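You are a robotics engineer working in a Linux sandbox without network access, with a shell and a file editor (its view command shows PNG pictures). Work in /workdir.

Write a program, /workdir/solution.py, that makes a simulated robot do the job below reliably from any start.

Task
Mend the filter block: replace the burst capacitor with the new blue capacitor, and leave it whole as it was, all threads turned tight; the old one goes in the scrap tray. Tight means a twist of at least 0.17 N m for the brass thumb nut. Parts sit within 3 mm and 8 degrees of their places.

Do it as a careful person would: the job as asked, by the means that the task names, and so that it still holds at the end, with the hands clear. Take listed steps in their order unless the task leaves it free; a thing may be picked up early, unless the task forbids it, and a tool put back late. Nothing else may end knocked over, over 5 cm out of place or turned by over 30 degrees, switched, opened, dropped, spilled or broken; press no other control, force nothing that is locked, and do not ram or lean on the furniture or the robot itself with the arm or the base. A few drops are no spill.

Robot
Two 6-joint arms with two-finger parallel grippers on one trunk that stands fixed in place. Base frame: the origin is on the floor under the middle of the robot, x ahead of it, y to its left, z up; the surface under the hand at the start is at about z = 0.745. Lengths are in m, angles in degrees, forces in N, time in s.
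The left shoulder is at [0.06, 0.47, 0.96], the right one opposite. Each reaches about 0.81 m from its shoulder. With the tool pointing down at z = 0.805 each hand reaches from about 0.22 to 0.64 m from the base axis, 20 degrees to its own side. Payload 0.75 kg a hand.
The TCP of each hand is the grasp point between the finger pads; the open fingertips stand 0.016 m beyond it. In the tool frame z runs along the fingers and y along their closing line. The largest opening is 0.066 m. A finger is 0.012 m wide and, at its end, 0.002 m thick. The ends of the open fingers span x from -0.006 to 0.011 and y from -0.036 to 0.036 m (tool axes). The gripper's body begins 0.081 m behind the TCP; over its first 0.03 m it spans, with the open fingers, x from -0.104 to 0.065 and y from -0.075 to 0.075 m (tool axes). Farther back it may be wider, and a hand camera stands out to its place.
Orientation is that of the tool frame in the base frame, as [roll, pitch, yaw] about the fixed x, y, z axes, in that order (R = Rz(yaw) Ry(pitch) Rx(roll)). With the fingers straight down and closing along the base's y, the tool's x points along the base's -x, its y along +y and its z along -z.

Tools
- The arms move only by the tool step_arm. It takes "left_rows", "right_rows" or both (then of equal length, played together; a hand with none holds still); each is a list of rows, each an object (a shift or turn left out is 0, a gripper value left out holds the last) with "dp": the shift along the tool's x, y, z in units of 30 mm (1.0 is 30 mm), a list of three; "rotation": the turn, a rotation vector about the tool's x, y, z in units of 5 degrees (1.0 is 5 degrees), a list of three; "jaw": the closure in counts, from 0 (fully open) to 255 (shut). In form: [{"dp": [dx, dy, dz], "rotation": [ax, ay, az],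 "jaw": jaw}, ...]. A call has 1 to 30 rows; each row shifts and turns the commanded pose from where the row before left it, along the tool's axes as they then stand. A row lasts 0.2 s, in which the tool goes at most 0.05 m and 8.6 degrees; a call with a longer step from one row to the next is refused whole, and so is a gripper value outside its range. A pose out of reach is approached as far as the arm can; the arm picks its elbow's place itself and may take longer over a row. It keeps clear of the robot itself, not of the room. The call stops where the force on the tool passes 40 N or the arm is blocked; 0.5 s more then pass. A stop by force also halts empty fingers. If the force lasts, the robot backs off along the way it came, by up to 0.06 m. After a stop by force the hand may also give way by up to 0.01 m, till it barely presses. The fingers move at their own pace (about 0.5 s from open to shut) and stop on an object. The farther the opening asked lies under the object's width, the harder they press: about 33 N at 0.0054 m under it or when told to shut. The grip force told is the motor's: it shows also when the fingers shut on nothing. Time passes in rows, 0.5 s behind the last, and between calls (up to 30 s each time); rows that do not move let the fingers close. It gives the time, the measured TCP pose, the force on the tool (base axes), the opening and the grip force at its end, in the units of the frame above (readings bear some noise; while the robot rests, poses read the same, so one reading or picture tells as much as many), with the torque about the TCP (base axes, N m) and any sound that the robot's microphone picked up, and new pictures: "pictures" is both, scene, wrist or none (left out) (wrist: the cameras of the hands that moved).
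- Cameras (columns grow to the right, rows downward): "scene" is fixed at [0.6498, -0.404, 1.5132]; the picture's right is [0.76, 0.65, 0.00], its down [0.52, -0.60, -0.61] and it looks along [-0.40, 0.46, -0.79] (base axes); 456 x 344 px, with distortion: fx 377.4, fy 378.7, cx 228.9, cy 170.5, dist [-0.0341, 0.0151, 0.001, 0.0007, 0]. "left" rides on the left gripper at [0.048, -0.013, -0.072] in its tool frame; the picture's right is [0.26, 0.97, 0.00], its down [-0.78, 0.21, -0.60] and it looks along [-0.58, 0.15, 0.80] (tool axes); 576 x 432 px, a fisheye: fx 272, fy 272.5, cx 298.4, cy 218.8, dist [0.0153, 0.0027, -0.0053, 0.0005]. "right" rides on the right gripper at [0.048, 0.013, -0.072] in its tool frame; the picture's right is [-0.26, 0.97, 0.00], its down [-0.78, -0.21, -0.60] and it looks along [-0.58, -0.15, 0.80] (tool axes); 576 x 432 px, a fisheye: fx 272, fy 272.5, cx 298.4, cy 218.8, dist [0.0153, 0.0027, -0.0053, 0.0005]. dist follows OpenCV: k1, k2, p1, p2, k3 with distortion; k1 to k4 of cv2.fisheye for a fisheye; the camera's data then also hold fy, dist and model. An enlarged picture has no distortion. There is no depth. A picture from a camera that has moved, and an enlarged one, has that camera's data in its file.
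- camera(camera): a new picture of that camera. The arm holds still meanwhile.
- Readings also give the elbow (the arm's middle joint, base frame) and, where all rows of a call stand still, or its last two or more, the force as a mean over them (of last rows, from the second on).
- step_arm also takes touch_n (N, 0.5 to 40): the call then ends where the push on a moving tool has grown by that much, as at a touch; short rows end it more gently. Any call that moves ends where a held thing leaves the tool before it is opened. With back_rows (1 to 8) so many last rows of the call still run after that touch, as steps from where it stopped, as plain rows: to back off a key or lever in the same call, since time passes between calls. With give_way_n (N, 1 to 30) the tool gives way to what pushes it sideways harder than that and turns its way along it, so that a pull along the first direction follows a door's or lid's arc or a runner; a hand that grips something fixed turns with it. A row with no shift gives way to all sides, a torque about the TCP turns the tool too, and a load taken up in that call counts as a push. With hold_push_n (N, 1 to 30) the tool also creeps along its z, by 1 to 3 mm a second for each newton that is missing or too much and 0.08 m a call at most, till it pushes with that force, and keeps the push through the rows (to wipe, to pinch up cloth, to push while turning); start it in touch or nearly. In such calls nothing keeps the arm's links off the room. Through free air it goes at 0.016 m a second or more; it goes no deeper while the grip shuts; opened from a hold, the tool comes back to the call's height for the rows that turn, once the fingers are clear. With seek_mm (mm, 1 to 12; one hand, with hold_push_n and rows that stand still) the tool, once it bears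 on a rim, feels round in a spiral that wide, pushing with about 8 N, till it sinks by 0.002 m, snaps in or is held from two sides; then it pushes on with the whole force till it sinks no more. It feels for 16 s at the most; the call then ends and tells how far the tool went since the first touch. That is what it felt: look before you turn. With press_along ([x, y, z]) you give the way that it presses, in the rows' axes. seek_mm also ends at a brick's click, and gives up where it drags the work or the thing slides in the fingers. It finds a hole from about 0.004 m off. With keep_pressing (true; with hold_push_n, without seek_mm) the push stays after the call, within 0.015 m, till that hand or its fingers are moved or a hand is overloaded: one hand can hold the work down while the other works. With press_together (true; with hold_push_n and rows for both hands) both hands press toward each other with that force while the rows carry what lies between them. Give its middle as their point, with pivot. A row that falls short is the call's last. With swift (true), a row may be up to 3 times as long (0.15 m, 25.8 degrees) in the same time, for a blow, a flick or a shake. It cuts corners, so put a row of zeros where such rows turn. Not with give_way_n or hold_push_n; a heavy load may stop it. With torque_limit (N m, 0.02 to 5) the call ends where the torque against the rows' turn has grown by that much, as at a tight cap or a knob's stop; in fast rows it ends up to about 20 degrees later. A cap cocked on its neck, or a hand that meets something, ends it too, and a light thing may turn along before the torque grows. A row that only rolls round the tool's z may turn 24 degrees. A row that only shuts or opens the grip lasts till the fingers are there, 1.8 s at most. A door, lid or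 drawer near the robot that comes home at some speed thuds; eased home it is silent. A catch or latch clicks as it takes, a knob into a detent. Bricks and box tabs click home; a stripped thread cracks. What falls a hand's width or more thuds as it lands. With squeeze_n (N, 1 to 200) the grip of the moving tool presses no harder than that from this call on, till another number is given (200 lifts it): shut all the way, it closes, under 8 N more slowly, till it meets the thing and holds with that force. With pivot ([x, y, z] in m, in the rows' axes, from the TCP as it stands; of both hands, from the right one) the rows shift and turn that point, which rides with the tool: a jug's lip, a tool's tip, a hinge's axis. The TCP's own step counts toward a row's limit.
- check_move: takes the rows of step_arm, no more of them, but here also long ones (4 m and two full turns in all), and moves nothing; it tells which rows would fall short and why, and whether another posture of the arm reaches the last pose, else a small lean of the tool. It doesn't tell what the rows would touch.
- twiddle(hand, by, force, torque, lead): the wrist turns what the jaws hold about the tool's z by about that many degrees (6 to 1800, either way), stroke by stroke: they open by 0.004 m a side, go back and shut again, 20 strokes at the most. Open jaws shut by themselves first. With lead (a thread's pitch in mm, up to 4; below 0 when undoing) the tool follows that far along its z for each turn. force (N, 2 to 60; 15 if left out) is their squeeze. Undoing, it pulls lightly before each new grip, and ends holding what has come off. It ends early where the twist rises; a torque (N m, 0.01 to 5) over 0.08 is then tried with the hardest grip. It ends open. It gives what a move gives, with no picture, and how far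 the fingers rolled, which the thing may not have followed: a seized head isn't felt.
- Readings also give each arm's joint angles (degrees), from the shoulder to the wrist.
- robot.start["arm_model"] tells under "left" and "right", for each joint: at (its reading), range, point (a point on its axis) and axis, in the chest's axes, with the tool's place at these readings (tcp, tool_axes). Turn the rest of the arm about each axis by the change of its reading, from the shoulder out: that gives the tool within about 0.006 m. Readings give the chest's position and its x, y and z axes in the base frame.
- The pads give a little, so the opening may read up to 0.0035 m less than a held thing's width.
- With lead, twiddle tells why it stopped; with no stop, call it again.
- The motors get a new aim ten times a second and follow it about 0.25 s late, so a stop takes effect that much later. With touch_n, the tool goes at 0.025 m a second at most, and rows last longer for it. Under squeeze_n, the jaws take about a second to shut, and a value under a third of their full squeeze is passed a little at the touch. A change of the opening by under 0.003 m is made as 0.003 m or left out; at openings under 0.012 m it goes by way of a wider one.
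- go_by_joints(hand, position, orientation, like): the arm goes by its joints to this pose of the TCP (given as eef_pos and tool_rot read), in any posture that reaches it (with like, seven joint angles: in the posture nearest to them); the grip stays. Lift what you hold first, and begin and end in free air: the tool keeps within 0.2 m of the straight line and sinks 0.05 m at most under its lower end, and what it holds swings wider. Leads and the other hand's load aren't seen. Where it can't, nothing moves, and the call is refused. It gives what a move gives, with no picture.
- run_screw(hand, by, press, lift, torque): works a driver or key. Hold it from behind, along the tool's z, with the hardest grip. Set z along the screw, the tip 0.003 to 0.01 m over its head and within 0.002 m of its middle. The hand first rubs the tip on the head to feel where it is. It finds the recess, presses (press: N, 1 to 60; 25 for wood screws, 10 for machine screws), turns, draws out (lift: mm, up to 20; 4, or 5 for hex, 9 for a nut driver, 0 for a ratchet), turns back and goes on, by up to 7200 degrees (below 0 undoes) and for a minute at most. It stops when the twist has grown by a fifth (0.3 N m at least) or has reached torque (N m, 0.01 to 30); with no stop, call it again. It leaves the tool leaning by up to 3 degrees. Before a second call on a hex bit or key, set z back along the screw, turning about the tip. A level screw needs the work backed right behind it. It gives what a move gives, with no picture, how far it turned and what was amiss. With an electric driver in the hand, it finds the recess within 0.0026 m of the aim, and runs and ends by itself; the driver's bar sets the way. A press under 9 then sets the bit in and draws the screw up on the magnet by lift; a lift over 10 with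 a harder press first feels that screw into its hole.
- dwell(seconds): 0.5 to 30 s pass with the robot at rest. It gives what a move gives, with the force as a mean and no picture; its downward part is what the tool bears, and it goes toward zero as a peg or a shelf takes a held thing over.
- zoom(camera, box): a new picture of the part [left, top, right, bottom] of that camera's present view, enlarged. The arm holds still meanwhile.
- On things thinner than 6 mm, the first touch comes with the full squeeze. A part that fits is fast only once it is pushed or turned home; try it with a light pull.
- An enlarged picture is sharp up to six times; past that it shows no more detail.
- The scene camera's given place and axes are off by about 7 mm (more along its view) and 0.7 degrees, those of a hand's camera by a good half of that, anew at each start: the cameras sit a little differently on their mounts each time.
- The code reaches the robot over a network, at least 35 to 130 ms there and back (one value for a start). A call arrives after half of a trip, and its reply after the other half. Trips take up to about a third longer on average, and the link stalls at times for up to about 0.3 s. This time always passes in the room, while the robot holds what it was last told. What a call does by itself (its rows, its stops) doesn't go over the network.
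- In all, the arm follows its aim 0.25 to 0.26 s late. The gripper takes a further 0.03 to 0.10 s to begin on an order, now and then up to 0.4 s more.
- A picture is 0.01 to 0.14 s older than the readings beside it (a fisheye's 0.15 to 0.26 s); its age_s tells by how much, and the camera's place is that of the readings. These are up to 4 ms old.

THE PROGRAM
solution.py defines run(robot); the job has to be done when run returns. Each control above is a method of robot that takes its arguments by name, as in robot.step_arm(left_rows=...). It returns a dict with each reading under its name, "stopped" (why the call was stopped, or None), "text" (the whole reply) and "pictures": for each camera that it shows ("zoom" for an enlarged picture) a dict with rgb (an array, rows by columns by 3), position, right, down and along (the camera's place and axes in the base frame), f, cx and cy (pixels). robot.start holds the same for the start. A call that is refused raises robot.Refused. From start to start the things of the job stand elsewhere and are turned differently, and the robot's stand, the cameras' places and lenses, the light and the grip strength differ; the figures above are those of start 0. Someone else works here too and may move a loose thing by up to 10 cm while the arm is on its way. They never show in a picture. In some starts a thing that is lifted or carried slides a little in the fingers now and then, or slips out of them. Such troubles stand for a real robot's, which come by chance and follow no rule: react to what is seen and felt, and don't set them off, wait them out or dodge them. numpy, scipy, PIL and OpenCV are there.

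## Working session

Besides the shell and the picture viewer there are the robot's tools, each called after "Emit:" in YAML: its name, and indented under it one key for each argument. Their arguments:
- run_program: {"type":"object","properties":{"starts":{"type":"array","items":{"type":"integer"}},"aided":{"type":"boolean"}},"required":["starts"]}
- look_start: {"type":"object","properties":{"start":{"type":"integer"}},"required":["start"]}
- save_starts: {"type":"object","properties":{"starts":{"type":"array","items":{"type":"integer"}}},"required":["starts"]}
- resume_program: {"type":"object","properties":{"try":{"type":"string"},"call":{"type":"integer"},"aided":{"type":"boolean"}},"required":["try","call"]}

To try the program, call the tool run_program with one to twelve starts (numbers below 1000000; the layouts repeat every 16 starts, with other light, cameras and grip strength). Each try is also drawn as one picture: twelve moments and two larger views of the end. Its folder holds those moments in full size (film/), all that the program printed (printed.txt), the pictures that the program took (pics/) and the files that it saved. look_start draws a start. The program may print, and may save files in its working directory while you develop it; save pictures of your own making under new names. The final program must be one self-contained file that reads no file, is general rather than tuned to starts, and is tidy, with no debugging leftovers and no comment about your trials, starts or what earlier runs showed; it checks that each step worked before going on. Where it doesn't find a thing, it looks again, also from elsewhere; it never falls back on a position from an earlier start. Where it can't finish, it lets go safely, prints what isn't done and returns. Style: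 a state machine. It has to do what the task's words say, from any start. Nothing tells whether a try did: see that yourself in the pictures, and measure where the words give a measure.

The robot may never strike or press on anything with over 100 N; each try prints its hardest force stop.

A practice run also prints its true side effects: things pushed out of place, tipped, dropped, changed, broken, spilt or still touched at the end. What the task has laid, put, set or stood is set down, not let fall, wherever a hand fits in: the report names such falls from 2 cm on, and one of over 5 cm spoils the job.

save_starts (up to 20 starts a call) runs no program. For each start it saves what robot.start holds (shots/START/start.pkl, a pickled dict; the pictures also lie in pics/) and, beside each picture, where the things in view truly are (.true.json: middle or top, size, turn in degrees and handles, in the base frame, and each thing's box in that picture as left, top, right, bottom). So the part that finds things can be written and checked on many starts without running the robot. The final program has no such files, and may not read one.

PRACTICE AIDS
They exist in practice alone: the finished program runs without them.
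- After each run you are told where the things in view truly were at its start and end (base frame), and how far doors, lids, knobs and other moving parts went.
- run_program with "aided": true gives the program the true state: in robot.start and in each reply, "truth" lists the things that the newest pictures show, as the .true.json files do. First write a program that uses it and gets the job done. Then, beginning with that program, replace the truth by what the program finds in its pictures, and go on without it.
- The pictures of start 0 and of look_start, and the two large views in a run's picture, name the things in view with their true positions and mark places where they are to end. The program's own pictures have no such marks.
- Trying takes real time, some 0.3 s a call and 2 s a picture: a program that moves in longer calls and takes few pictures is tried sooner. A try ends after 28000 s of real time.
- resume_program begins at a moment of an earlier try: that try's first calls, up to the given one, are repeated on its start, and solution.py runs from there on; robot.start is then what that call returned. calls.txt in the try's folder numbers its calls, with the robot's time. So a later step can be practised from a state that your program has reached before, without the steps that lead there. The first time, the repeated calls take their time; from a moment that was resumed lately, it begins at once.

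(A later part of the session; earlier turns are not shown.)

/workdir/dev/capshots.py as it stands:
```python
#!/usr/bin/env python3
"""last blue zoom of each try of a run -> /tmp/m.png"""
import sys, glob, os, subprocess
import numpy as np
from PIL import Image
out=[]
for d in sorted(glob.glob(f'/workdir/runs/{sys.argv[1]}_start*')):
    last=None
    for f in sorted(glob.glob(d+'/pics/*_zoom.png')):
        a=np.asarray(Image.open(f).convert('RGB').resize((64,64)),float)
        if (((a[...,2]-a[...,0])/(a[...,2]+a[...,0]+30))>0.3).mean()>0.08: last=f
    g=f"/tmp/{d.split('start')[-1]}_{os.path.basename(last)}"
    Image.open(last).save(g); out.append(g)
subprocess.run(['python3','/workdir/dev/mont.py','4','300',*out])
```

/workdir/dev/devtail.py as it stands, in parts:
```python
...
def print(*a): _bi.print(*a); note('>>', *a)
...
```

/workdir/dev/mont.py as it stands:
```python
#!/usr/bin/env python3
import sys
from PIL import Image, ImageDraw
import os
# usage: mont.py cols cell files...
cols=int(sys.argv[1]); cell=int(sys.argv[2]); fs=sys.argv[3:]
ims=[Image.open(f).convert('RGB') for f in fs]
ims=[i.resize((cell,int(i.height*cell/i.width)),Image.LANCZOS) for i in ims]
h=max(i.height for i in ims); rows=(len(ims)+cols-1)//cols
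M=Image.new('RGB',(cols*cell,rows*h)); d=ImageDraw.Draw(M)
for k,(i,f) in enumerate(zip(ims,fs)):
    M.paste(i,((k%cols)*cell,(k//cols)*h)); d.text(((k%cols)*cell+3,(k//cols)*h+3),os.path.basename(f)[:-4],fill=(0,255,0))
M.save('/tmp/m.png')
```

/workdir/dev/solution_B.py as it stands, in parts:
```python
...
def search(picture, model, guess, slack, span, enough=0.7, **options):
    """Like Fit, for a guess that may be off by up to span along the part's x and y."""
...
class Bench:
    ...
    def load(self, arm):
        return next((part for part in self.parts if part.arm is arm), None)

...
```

View /tmp/m.png

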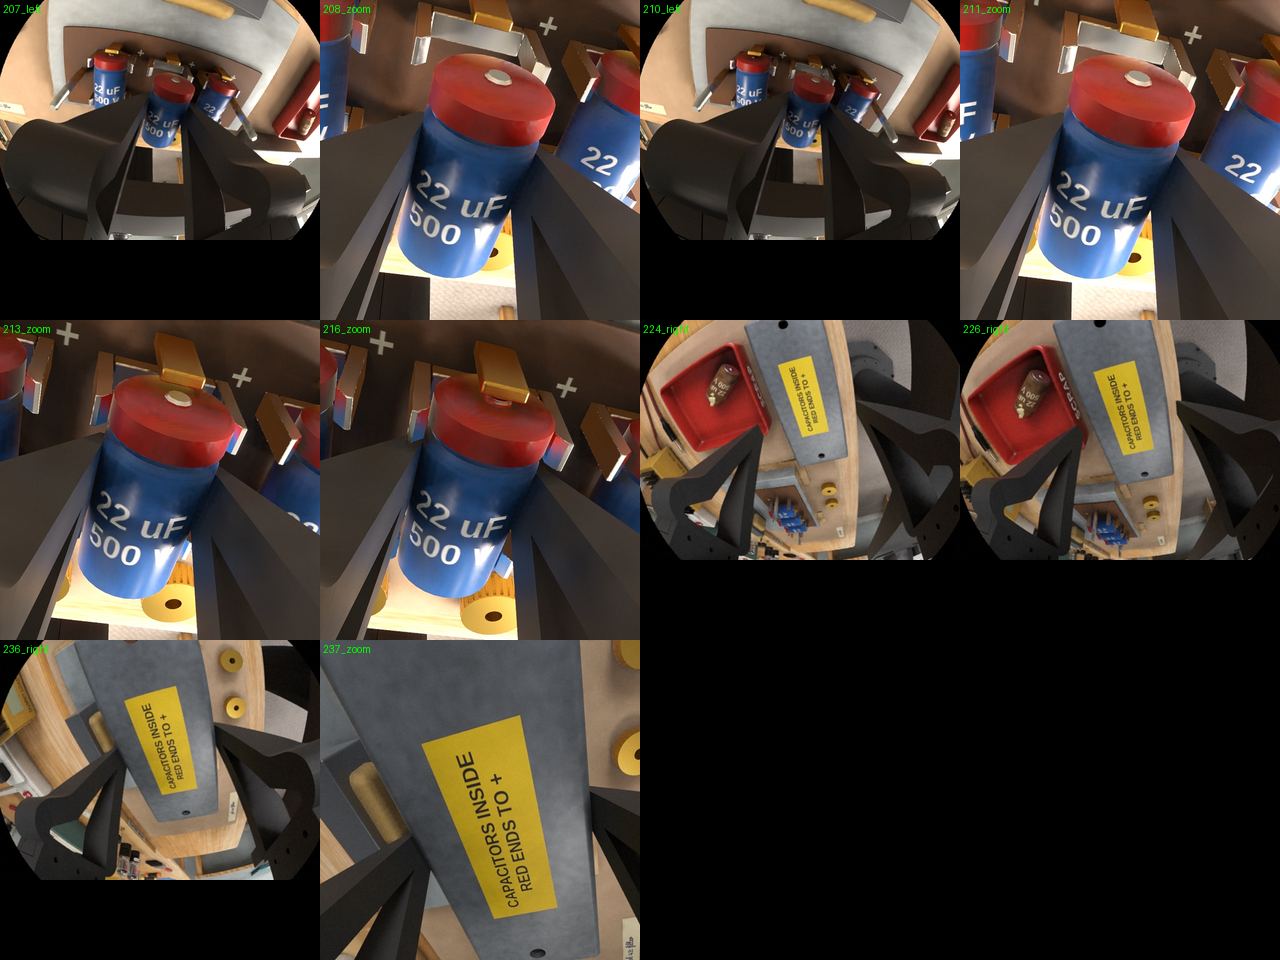

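```bash
cd /workdir && cat dev/mk.sh; ls runs/055_start0 | head -30; tail -12 runs/055_start0/trace.txt | cut -c1-330
```

```text
#!/bin/bash
cat /workdir/src/[0-9]*.py /workdir/dev/devtail.py - | sed 's/^        good = found & /        self.edges = edges; self.good = good = found \& /' > /workdir/solution.py
calls.txt
cases.pkl
film
film.png
fits.pkl
log.pkl
pics
pics.pkl
printed.txt
snap_0.pkl
snap_108.pkl
snap_130.pkl
snap_133.pkl
snap_156.pkl
snap_159.pkl
snap_191.pkl
snap_219.pkl
snap_244.pkl
snap_293.pkl
snap_321.pkl
snap_369.pkl
snap_47.pkl
snap_56.pkl
snap_9.pkl
snap_99.pkl
solution.py
trace.txt
  #363 t=670 r roll/tighten_nut n=14 torqu=0.1 p=[  0.7 -63.4  20.6] tilt=[-1.4 -0.1] j=146 sp=543 F=[-1.2, -0.8, -2.8] tw=0.02 gap=22.9 stopped in row 14 
  #364 t=671 r grip/regrip n=1  p=[  0.6 -63.2  20.5] tilt=[-1.4 -0.1] j=146 sp=544 F=[1.9, 2.0, 0.6] tw=0.01 gap=37.6  
  #365 t=674 r roll/regrip n=14 torqu=0.3 p=[ -0.2 -64.   20.2] tilt=[-1.7 -0.3] j=-159 sp=543 F=[-0.8, -2.0, -0.3] tw=-0.02 gap=37.6  
  #366 t=675 r grip/take n=1 squee=200 p=[  0.1 -63.9  20.2] tilt=[-1.5 -0.4] j=-160 sp=544 F=[-1.6, -0.4, 1.7] tw=-0.04 gap=23.4  
  #367 t=676 r roll/tighten_nut n=30 torqu=0.26 p=[  0.2 -63.8  20.2] tilt=[-1.5 -0.3] j=-158 sp=543 F=[-0.5, -0.3, -1.3] tw=-0.11 gap=23.2 stopped in row 3  
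  #368 t=677 r grip/tighten_nut n=1  p=[  0.1 -63.7  20.2] tilt=[-1.5 -0.3] j=-159 sp=543 F=[-0.9, -0.1, 0.0] tw=0.03 gap=38.3  
  #369 t=678 r play/tighten_nut n=3  p=[ -0.9 -65.4  46.5] tilt=[-1.8 -0.8] j=-158 sp=548 F=[0.6, 1.2, -1.7] tw=0.06 gap=38.3  
== finish at call 369
  #370 t=680 l play/cross n=3  p=[-83.7 350.1 145.7] tilt=[-0.8  0.5] j=20 sp=316 F=[-2.2, 1.2, -2.2] tw=-0.03 gap=37.8  
  #371 t=686 r play/cross n=30  p=[ -78.4 -415.9  148.6] tilt=[0.4 1.3] j=11 sp=321 F=[2.7, 0.6, 0.8] tw=0.01 gap=38.3  
  #372 t=688 r play/cross n=3  p=[ -82.6 -428.8  151.5] tilt=[0.3 1.5] j=15 sp=317 F=[0.8, 0.2, 0.4] tw=0.03 gap=38.3  
real 1291.1010234355927 cpu 45.612762749
```

```bash
cd /workdir && cat dev/devtail.py | head -120; python3 - <<'EOF'
import pickle
l=pickle.load(open('/workdir/runs/055_start0/log.pkl','rb'))
print(type(l),len(l)); 
x=l[-5] if isinstance(l,list) else None
print(str(x)[:1500])
EOF
```

```text
# ================= dev only
import pickle as _pk, time as _tm, sys as _sys, types as _ty, traceback as _tb, builtins as _bi
np.set_printoptions(precision=2, suppress=True, linewidth=200)
LOG = []; FITS = []; PICS = []; BASE = 0; _OUT = open('trace.txt', 'w')
def note(*a): _bi.print(*a, file=_OUT, flush=True)
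def print(*a): _bi.print(*a); note('>>', *a)
Arm.twist = property(lambda self: -float(self.reading('wrist_torque') @ (self.link.origin @ self.read_pose(self.link.readings))[:3, 2]))
_call = Link.call
def _logged(self, name, **k):
    o = _call(self, name, **k); LOG.append((name, '', k, o))
    h = 'left' if 'left_rows' in k else 'right' if 'right_rows' in k else None
    if h and JOB:
        a = [a for a in JOB[0].arms if a.name == h][0]; P = a.pose
        opts = {n: v for n, v in k.items() if 'rows' not in n}
        snd = [l for l in o['text'].split('\n') if any(w in l.lower() for w in ('sound', 'heard', 'click', 'thud', 'crack', 'micro'))]
        note(f"  #{BASE + len(LOG)} t={o['time']:.0f} {h[0]} {_sys._getframe(2).f_code.co_name}/{_who()} n={len(k[h + '_rows'])} {' '.join(f'{n[:5]}={v}' for n, v in opts.items() if n != 'press_along')} p={P[:3,3].round(1)} tilt={np.degrees(P[:2,2]).round(1)} j={a.joints[5]:.0f} sp={a.span(P):.0f} F={o[h+'_ft_force']} tw={a.twist:.2f} gap={a.gap:.1f} {str(o['stopped'] or '')[-60:] if 'hold' in str(opts) else str(o['stopped'] or '')[:17]} {o.get('heard', '')}")
    return o
def _who():
    f = _sys._getframe(2)
    while f and not isinstance(f.f_locals.get('self'), Bench): f = f.f_back
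    return f.f_code.co_name if f else ''
Link.call = _logged
JOB = []
_init = Fit.__init__
def _fit(self, picture, *a, **k):
    _init(self, picture, *a, **k)
    self.n = len(LOG) - 1
    if hasattr(self, 'edges'): FITS.append((len(LOG) - 1, _who(), picture.project(apply(inv(picture.camera) @ self.pose, self.edges.points)).astype(np.float32), self.good, self.share, self.spread))
Fit.__init__ = _fit
def _best():
    c = [f for f in FITS if f[0] == len(LOG) - 1 and f[1] == _sys._getframe(1).f_code.co_name[1:]]
    return f'share {max(f[4] for f in c):.2f} of {len(c)}' if c else 'no fit'
ORG = [None]
def _rel(o):
    for x in o.get('truth', []):
        if x['name'] == 'filter block' and 'centre' in x: ORG[0] = 1000 * np.array(x['centre']) - [28, 0, -25]
    return JOB[0].link.origin[:3, 3] if ORG[0] is None else ORG[0]
def _list(o, words):
    org = _rel(o)
    return ' '.join(f"<{x['name'][:7]} {(1000 * np.array(x['centre']) - org).round().astype(int).tolist()} {x.get('yaw')} {x.get('tilt')}>" for x in o.get('truth', []) if any(w in x['name'] for w in words.split(',')) and 'centre' in x and not ('blue' in x['name'] and abs(abs(1000 * x['centre'][1] - org[1]) - 38) < 2 and abs(x['centre'][2] - .797) < .0015))
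def truth(word):
    for n, t, k, o in LOG[::-1]:
        if o.get('pictures'): return _list(o, word)
def _word(p): return {'Nut': 'nut', 'Cover': 'cover', 'Tray': 'tray'}.get(type(p).__name__, 'burst' if 'burst' in p.name else 'blue cap')
import io as _io
CASES = []
class _Slim(_pk.Pickler):
    def persistent_id(s, o):
        if isinstance(o, np.ndarray) and o.size > 20000: return o.shape
        if JOB and o is JOB[0].link.robot: return 'robot'
def _case(kind, *args):
    _mod(); f = _io.BytesIO(); _Slim(f).dump((JOB[0], args)); CASES.append((kind, len(LOG), f.getvalue()))
_l0 = Bench.look
def _look(self, arm, *a):
    _case('look', arm, *a); p = _l0(self, arm, *a); PICS.append((len(LOG) - 1, p.camera, p.tool, p.gap)); note(f'    look #{BASE + len(LOG)} {_best()} spread {p.spread:.2f} err {arm.error}'); return p
Bench.look = _look
_r0 = Bench.recognise
def _recognise(self, part, picture):
    _case('recognise', part, picture.camera, picture.tool, picture.gap, picture.spread); ok = _r0(self, part, picture); note(f'    recognise {part.name} {ok} {_best()}', '' if part.pose is None else f'{part.pose[:3,3]} yaw {heading(part.pose):.0f} lean {lean(part.pose):.1f}', truth(_word(part))); return ok
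Bench.recognise = _recognise
_x0 = Bench.examine
def _examine(self, part, arm, at):
    _case('examine', part, arm, at); t = _tm.process_time(); ok = _x0(self, part, arm, at)
    note(f'    examine #{BASE + len(LOG)} {part.name} at {at[:3,3].round()} {ok} {_best()} {_tm.process_time() - t:.0f}s', f'{apply(part.pose, part.middle)} axis {part.pose[:3, 0 if isinstance(part, Capacitor) else 2]}' if ok else '', truth(_word(part))); return ok
Bench.examine = _examine
_g0 = Bench.regard
def _regard(self, part):
    _case('regard', part); b = part.held; ok = _g0(self, part); PICS.append((len(LOG) - 1, part.arm.pose @ part.arm.mount, part.arm.pose, part.arm.gap))
    note(f'    regard #{BASE + len(LOG)} {part.name} {ok} {_best()} held {part.held[:3,3]} change {difference(part.held, b)} place {part.place[:3,3]}', truth(_word(part))); return ok
Bench.regard = _regard
def _mod():
    if getattr(_sys.modules.get(__name__), 'Job', None) is Job: return
    m = _ty.ModuleType(__name__); m.__dict__.update(globals()); _sys.modules[__name__] = m
def snap(name):
    _mod(); job = JOB[0]; link = job.link
    r, link.robot = link.robot, None
    try: _pk.dump(job, open(f'snap_{BASE + len(LOG)}.pkl', 'wb'))
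    finally: link.robot = r
    note(f'== {name} at call {BASE + len(LOG)}')
def restore(robot, run, base):
    global BASE
    import glob
    BASE = base; _mod()
    job = _pk.load(open(sorted(glob.glob(f'/workdir/runs/{run}*/snap_{base}.pkl'), key=len)[0], 'rb'))
    job.link.robot = robot; JOB[:] = [job]; job.link.readings = robot.start if "left_eef_pos" in robot.start else job.link.readings
    return job
def dump():
    _pk.dump(CASES, open('cases.pkl', 'wb'))
    _pk.dump(LOG, open('log.pkl', 'wb')); _pk.dump(FITS, open('fits.pkl', 'wb')); _pk.dump(PICS, open('pics.pkl', 'wb'))
def _wrap_state(name):
    f = getattr(Job, name)
    def g(self): snap(name); return f(self)
    g.__name__ = name; setattr(Job, name, g)
for _n in ('get_ready undo_nut put_aside inspect scrap_old check_tray seat_new seat_cover seat_nut turn_nut tighten_nut recover give_up finish').split():
    if hasattr(Job, _n): _wrap_state(_n)
def run(robot):
    t = _tm.time()
    try:
        JOB[:] = [Job(robot)]; JOB[0].run()
    except Exception:
        note(_tb.format_exc()); raise
    finally:
        dump(); note('real', _tm.time() - t, 'cpu', _tm.process_time())
def tr(word): return _list(JOB[0].link.call('camera', camera='scene'), word)
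def resume(robot, run, base, f):
    J = restore(robot, run, base)
    try: f(J)
    except Exception: note(_tb.format_exc())
    finally: dump()
<class 'list'> 372
('step_arm', '', {'right_rows': [{'jaw': 108}]}, {'stopped': None, 'text': "time: 677.3\nleft_eef_pos: [0.2904, 0.3797, 0.9657]\nleft_tool_rot: [-179.0, 4.1, 176.8]\nleft_ft_force: [-0.8, -0.4, 0.5]\nleft_mean force: [0.12, 0.3, 0.04]\nleft_wrist_torque: [0.02, 0.0, -0.02]\nleft_finger_gap: 0.0378\nleft_grasp_force: 0.0\nleft_joint angles: [21.7, -20.9, 0.0, 129.6, -0.4, 67.1, 18.5]\nleft_elbow: [0.0119, 0.4892, 1.2622]\nright_eef_pos: [0.3722, -0.0338, 0.8401]\nright_tool_rot: [-177.0, 1.7, 30.6]\nright_ft_force: [-0.9, -0.1, 0.0]\nright_mean force: [-0.25, -0.67, -0.2]\nright_wrist_torque: [-0.01, -0.02, 0.03]\nright_finger_gap: 0.0383\nright_grasp_force: 0.1\nright_joint angles: [53.1, 44.4, 0.0, 63.8, 3.6, 72.3, -158.6]\nright_elbow: [0.2108, -0.268, 1.1332]\nright joints allow a turn about the tool's z of: [330.0, -10.0]\nchest position: [-0.0, -0.0, 0.9601]\nchest axes: [[1.0, 0.0, 0.0], [0.0, 1.0, 0.0], [0.0, 0.0, 1.0]]", 'time': 677.3, 'left_eef_pos': [0.2904, 0.3797, 0.9657], 'left_tool_rot': [-179.0, 4.1, 176.8], 'left_ft_force': [-0.8, -0.4, 0.5], 'left_mean force': [0.12, 0.3, 0.04], 'left_wrist_torque': [0.02, 0.0, -0.02], 'left_finger_gap': 0.0378, 'left_grasp_force': 0.0, 'left_joint angles': [21.7, -20.9, 0.0, 129.6, -0.4, 67.1, 18.5], 'left_elbow': [0.0119, 0.4892, 1.2622], 'right_eef_pos': [0.3722, -0.0338, 0.8401], 'right_tool_rot': [-177.0, 1.7, 30.6], 'right_ft_force': [-0.9, -0.1, 0.0], 'right_mean force': [-0.25, -0.67, -0.2], 'right_wrist_torque': [-0.
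```

```bash
cd /workdir && cat > dev/t56.py <<'EOF'
import pickle, glob, re, sys, numpy as np
for d in sorted(glob.glob(f'/workdir/runs/{sys.argv[1]}_start*')):
    L=pickle.load(open(d+'/log.pkl','rb')); T=open(d+'/trace.txt').read().split('\n')
    st=[(l.split()[1],int(l.split()[-1])) for l in T if l.startswith('==')]
    k=[i for i,(n,c) in enumerate(st) if n=='tighten_nut']
    if not k: continue
    a,b=st[k[0]][1],st[k[0]+1][1]
    def yaw(rng):
        for i in rng:
            o=L[i][3]
            blk=[x for x in o.get('truth',[]) if x['name']=='filter block']
            n=[x for x in o.get('truth',[]) if 'nut' in x['name'] and x['centre'][2]>.82 and blk and x['centre'][1]>blk[0]['centre'][1]+.05]
            if n: return n[0]['yaw'], n[0]['centre'][2]
    y0=yaw(range(a,b)); y1=yaw(range(len(L)-1,b,-1))
    rolls=[]; 
    for i in range(a,b):
        n,_,kw,o=L[i]
        h='left' if 'left_rows' in kw else 'right'
        if n=='step_arm' and kw.get('torque_limit') in (0.1,0.26,0.21):
            j=i-1
            while h+'_joint angles' not in L[j][3]: j-=1
            rolls.append((round(o[h+'_joint angles'][6]-L[j][3][h+'_joint angles'][6]), kw['torque_limit'], bool(o['stopped'])))
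    tw=[re.search(r'tw=(\S+)',l).group(1) for l in T if re.match(r'\s+#(%d|%d) '%(b-3,b-2),l)]
    print(d[-9:], y0, y1, 'diff', None if not(y0 and y1) else round((y0[0]-y1[0])%360), 'rolled', sum(r[0] for r in rolls), sum(r[0] for r in rolls)%360, [r[0] for r in rolls][5:], tw)
EOF
python3 dev/t56.py 055; python3 dev/t56.py 053
```

```text
55_start0 (143.0, 0.829) (127.0, 0.823) diff 16 rolled -2190 330 [-319, -262, -13] ['0.07', '-0.07']
_start204 (142.0, 0.829) (128.0, 0.823) diff 14 rolled -2178 342 [-319, -258, -6] ['0.02', '0.03']
_start205 (143.0, 0.829) (126.0, 0.823) diff 17 rolled -2209 311 [-319, -279, -14] ['-0.05', '-0.18']
_start206 (143.0, 0.829) (112.0, 0.823) diff 31 rolled -2238 282 [-319, -295, -27] ['-0.03', '-0.16']
_start208 (143.0, 0.829) (128.0, 0.823) diff 15 rolled -2195 325 [-320, -274, -6] ['-0.01', '-0.24']
_start211 (173.0, 0.829) (148.0, 0.823) diff 25 rolled -2246 274 [-319, -293, -37] ['-0.02', '-0.23']
5_start23 (111.0, 0.829) (97.0, 0.823) diff 14 rolled -2218 302 [-319, -302, -2] ['0.02', '-0.13']
5_start62 (144.0, 0.829) (127.0, 0.823) diff 17 rolled -2202 318 [-319, -277, -10] ['-0.10', '-0.16']
5_start63 (-172.0, 0.829) (171.0, 0.823) diff 17 rolled -2180 340 [-319, -263, -2] ['0.03', '-0.13']
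5_start84 (144.0, 0.829) (113.0, 0.823) diff 31 rolled -2227 293 [-319, -289, -22] ['-0.04', '-0.22']
5_start86 (143.0, 0.829) (115.0, 0.823) diff 28 rolled -2221 299 [-319, -283, -24] ['-0.10', '-0.20']
5_start88 (142.0, 0.829) (125.0, 0.823) diff 17 rolled -2197 323 [-319, -275, -8] ['-0.12', '-0.18']
3_start18 (142.0, 0.829) (71.0, 0.823) diff 71 rolled -2262 258 [-319, -318, -12, -18] ['-0.14', '-0.06']
_start205 (143.0, 0.829) (128.0, 0.823) diff 15 rolled -2209 311 [-320, -281, -12] ['-0.02', '-0.19']
_start206 (141.0, 0.829) (124.0, 0.823) diff 17 rolled -2213 307 [-319, -282, -14] ['-0.07', '-0.16']
_start208 (143.0, 0.829) (128.0, 0.823) diff 15 rolled -2198 322 [-320, -275, -7] ['-0.05', '-0.20']
3_start21 (172.0, 0.829) (151.0, 0.823) diff 21 rolled -2278 242 [-319, -302, -61] ['0.15', '-0.41']
_start211 (174.0, 0.829) (157.0, 0.823) diff 17 rolled -2236 284 [-319, -292, -29] ['0.07', '-0.30']
3_start27 (172.0, 0.829) (155.0, 0.823) diff 17 rolled -2237 283 [-319, -294, -27] ['-0.00', '-0.17']
3_start31 (-173.0, 0.829) (168.0, 0.823) diff 19 rolled -2188 332 [-319, -266, -6] ['0.10', '-0.02']
3_start88 (142.0, 0.829) (126.0, 0.823) diff 16 rolled -2196 324 [-320, -274, -6] ['-0.01', '-0.26']
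3_start93 (144.0, 0.829) (131.0, 0.823) diff 13 rolled -2199 321 [-319, -277, -8] ['-0.08', '-0.22']
```

```bash
cd /workdir && dev/mk.sh </dev/null
```

```text
(no output)
```

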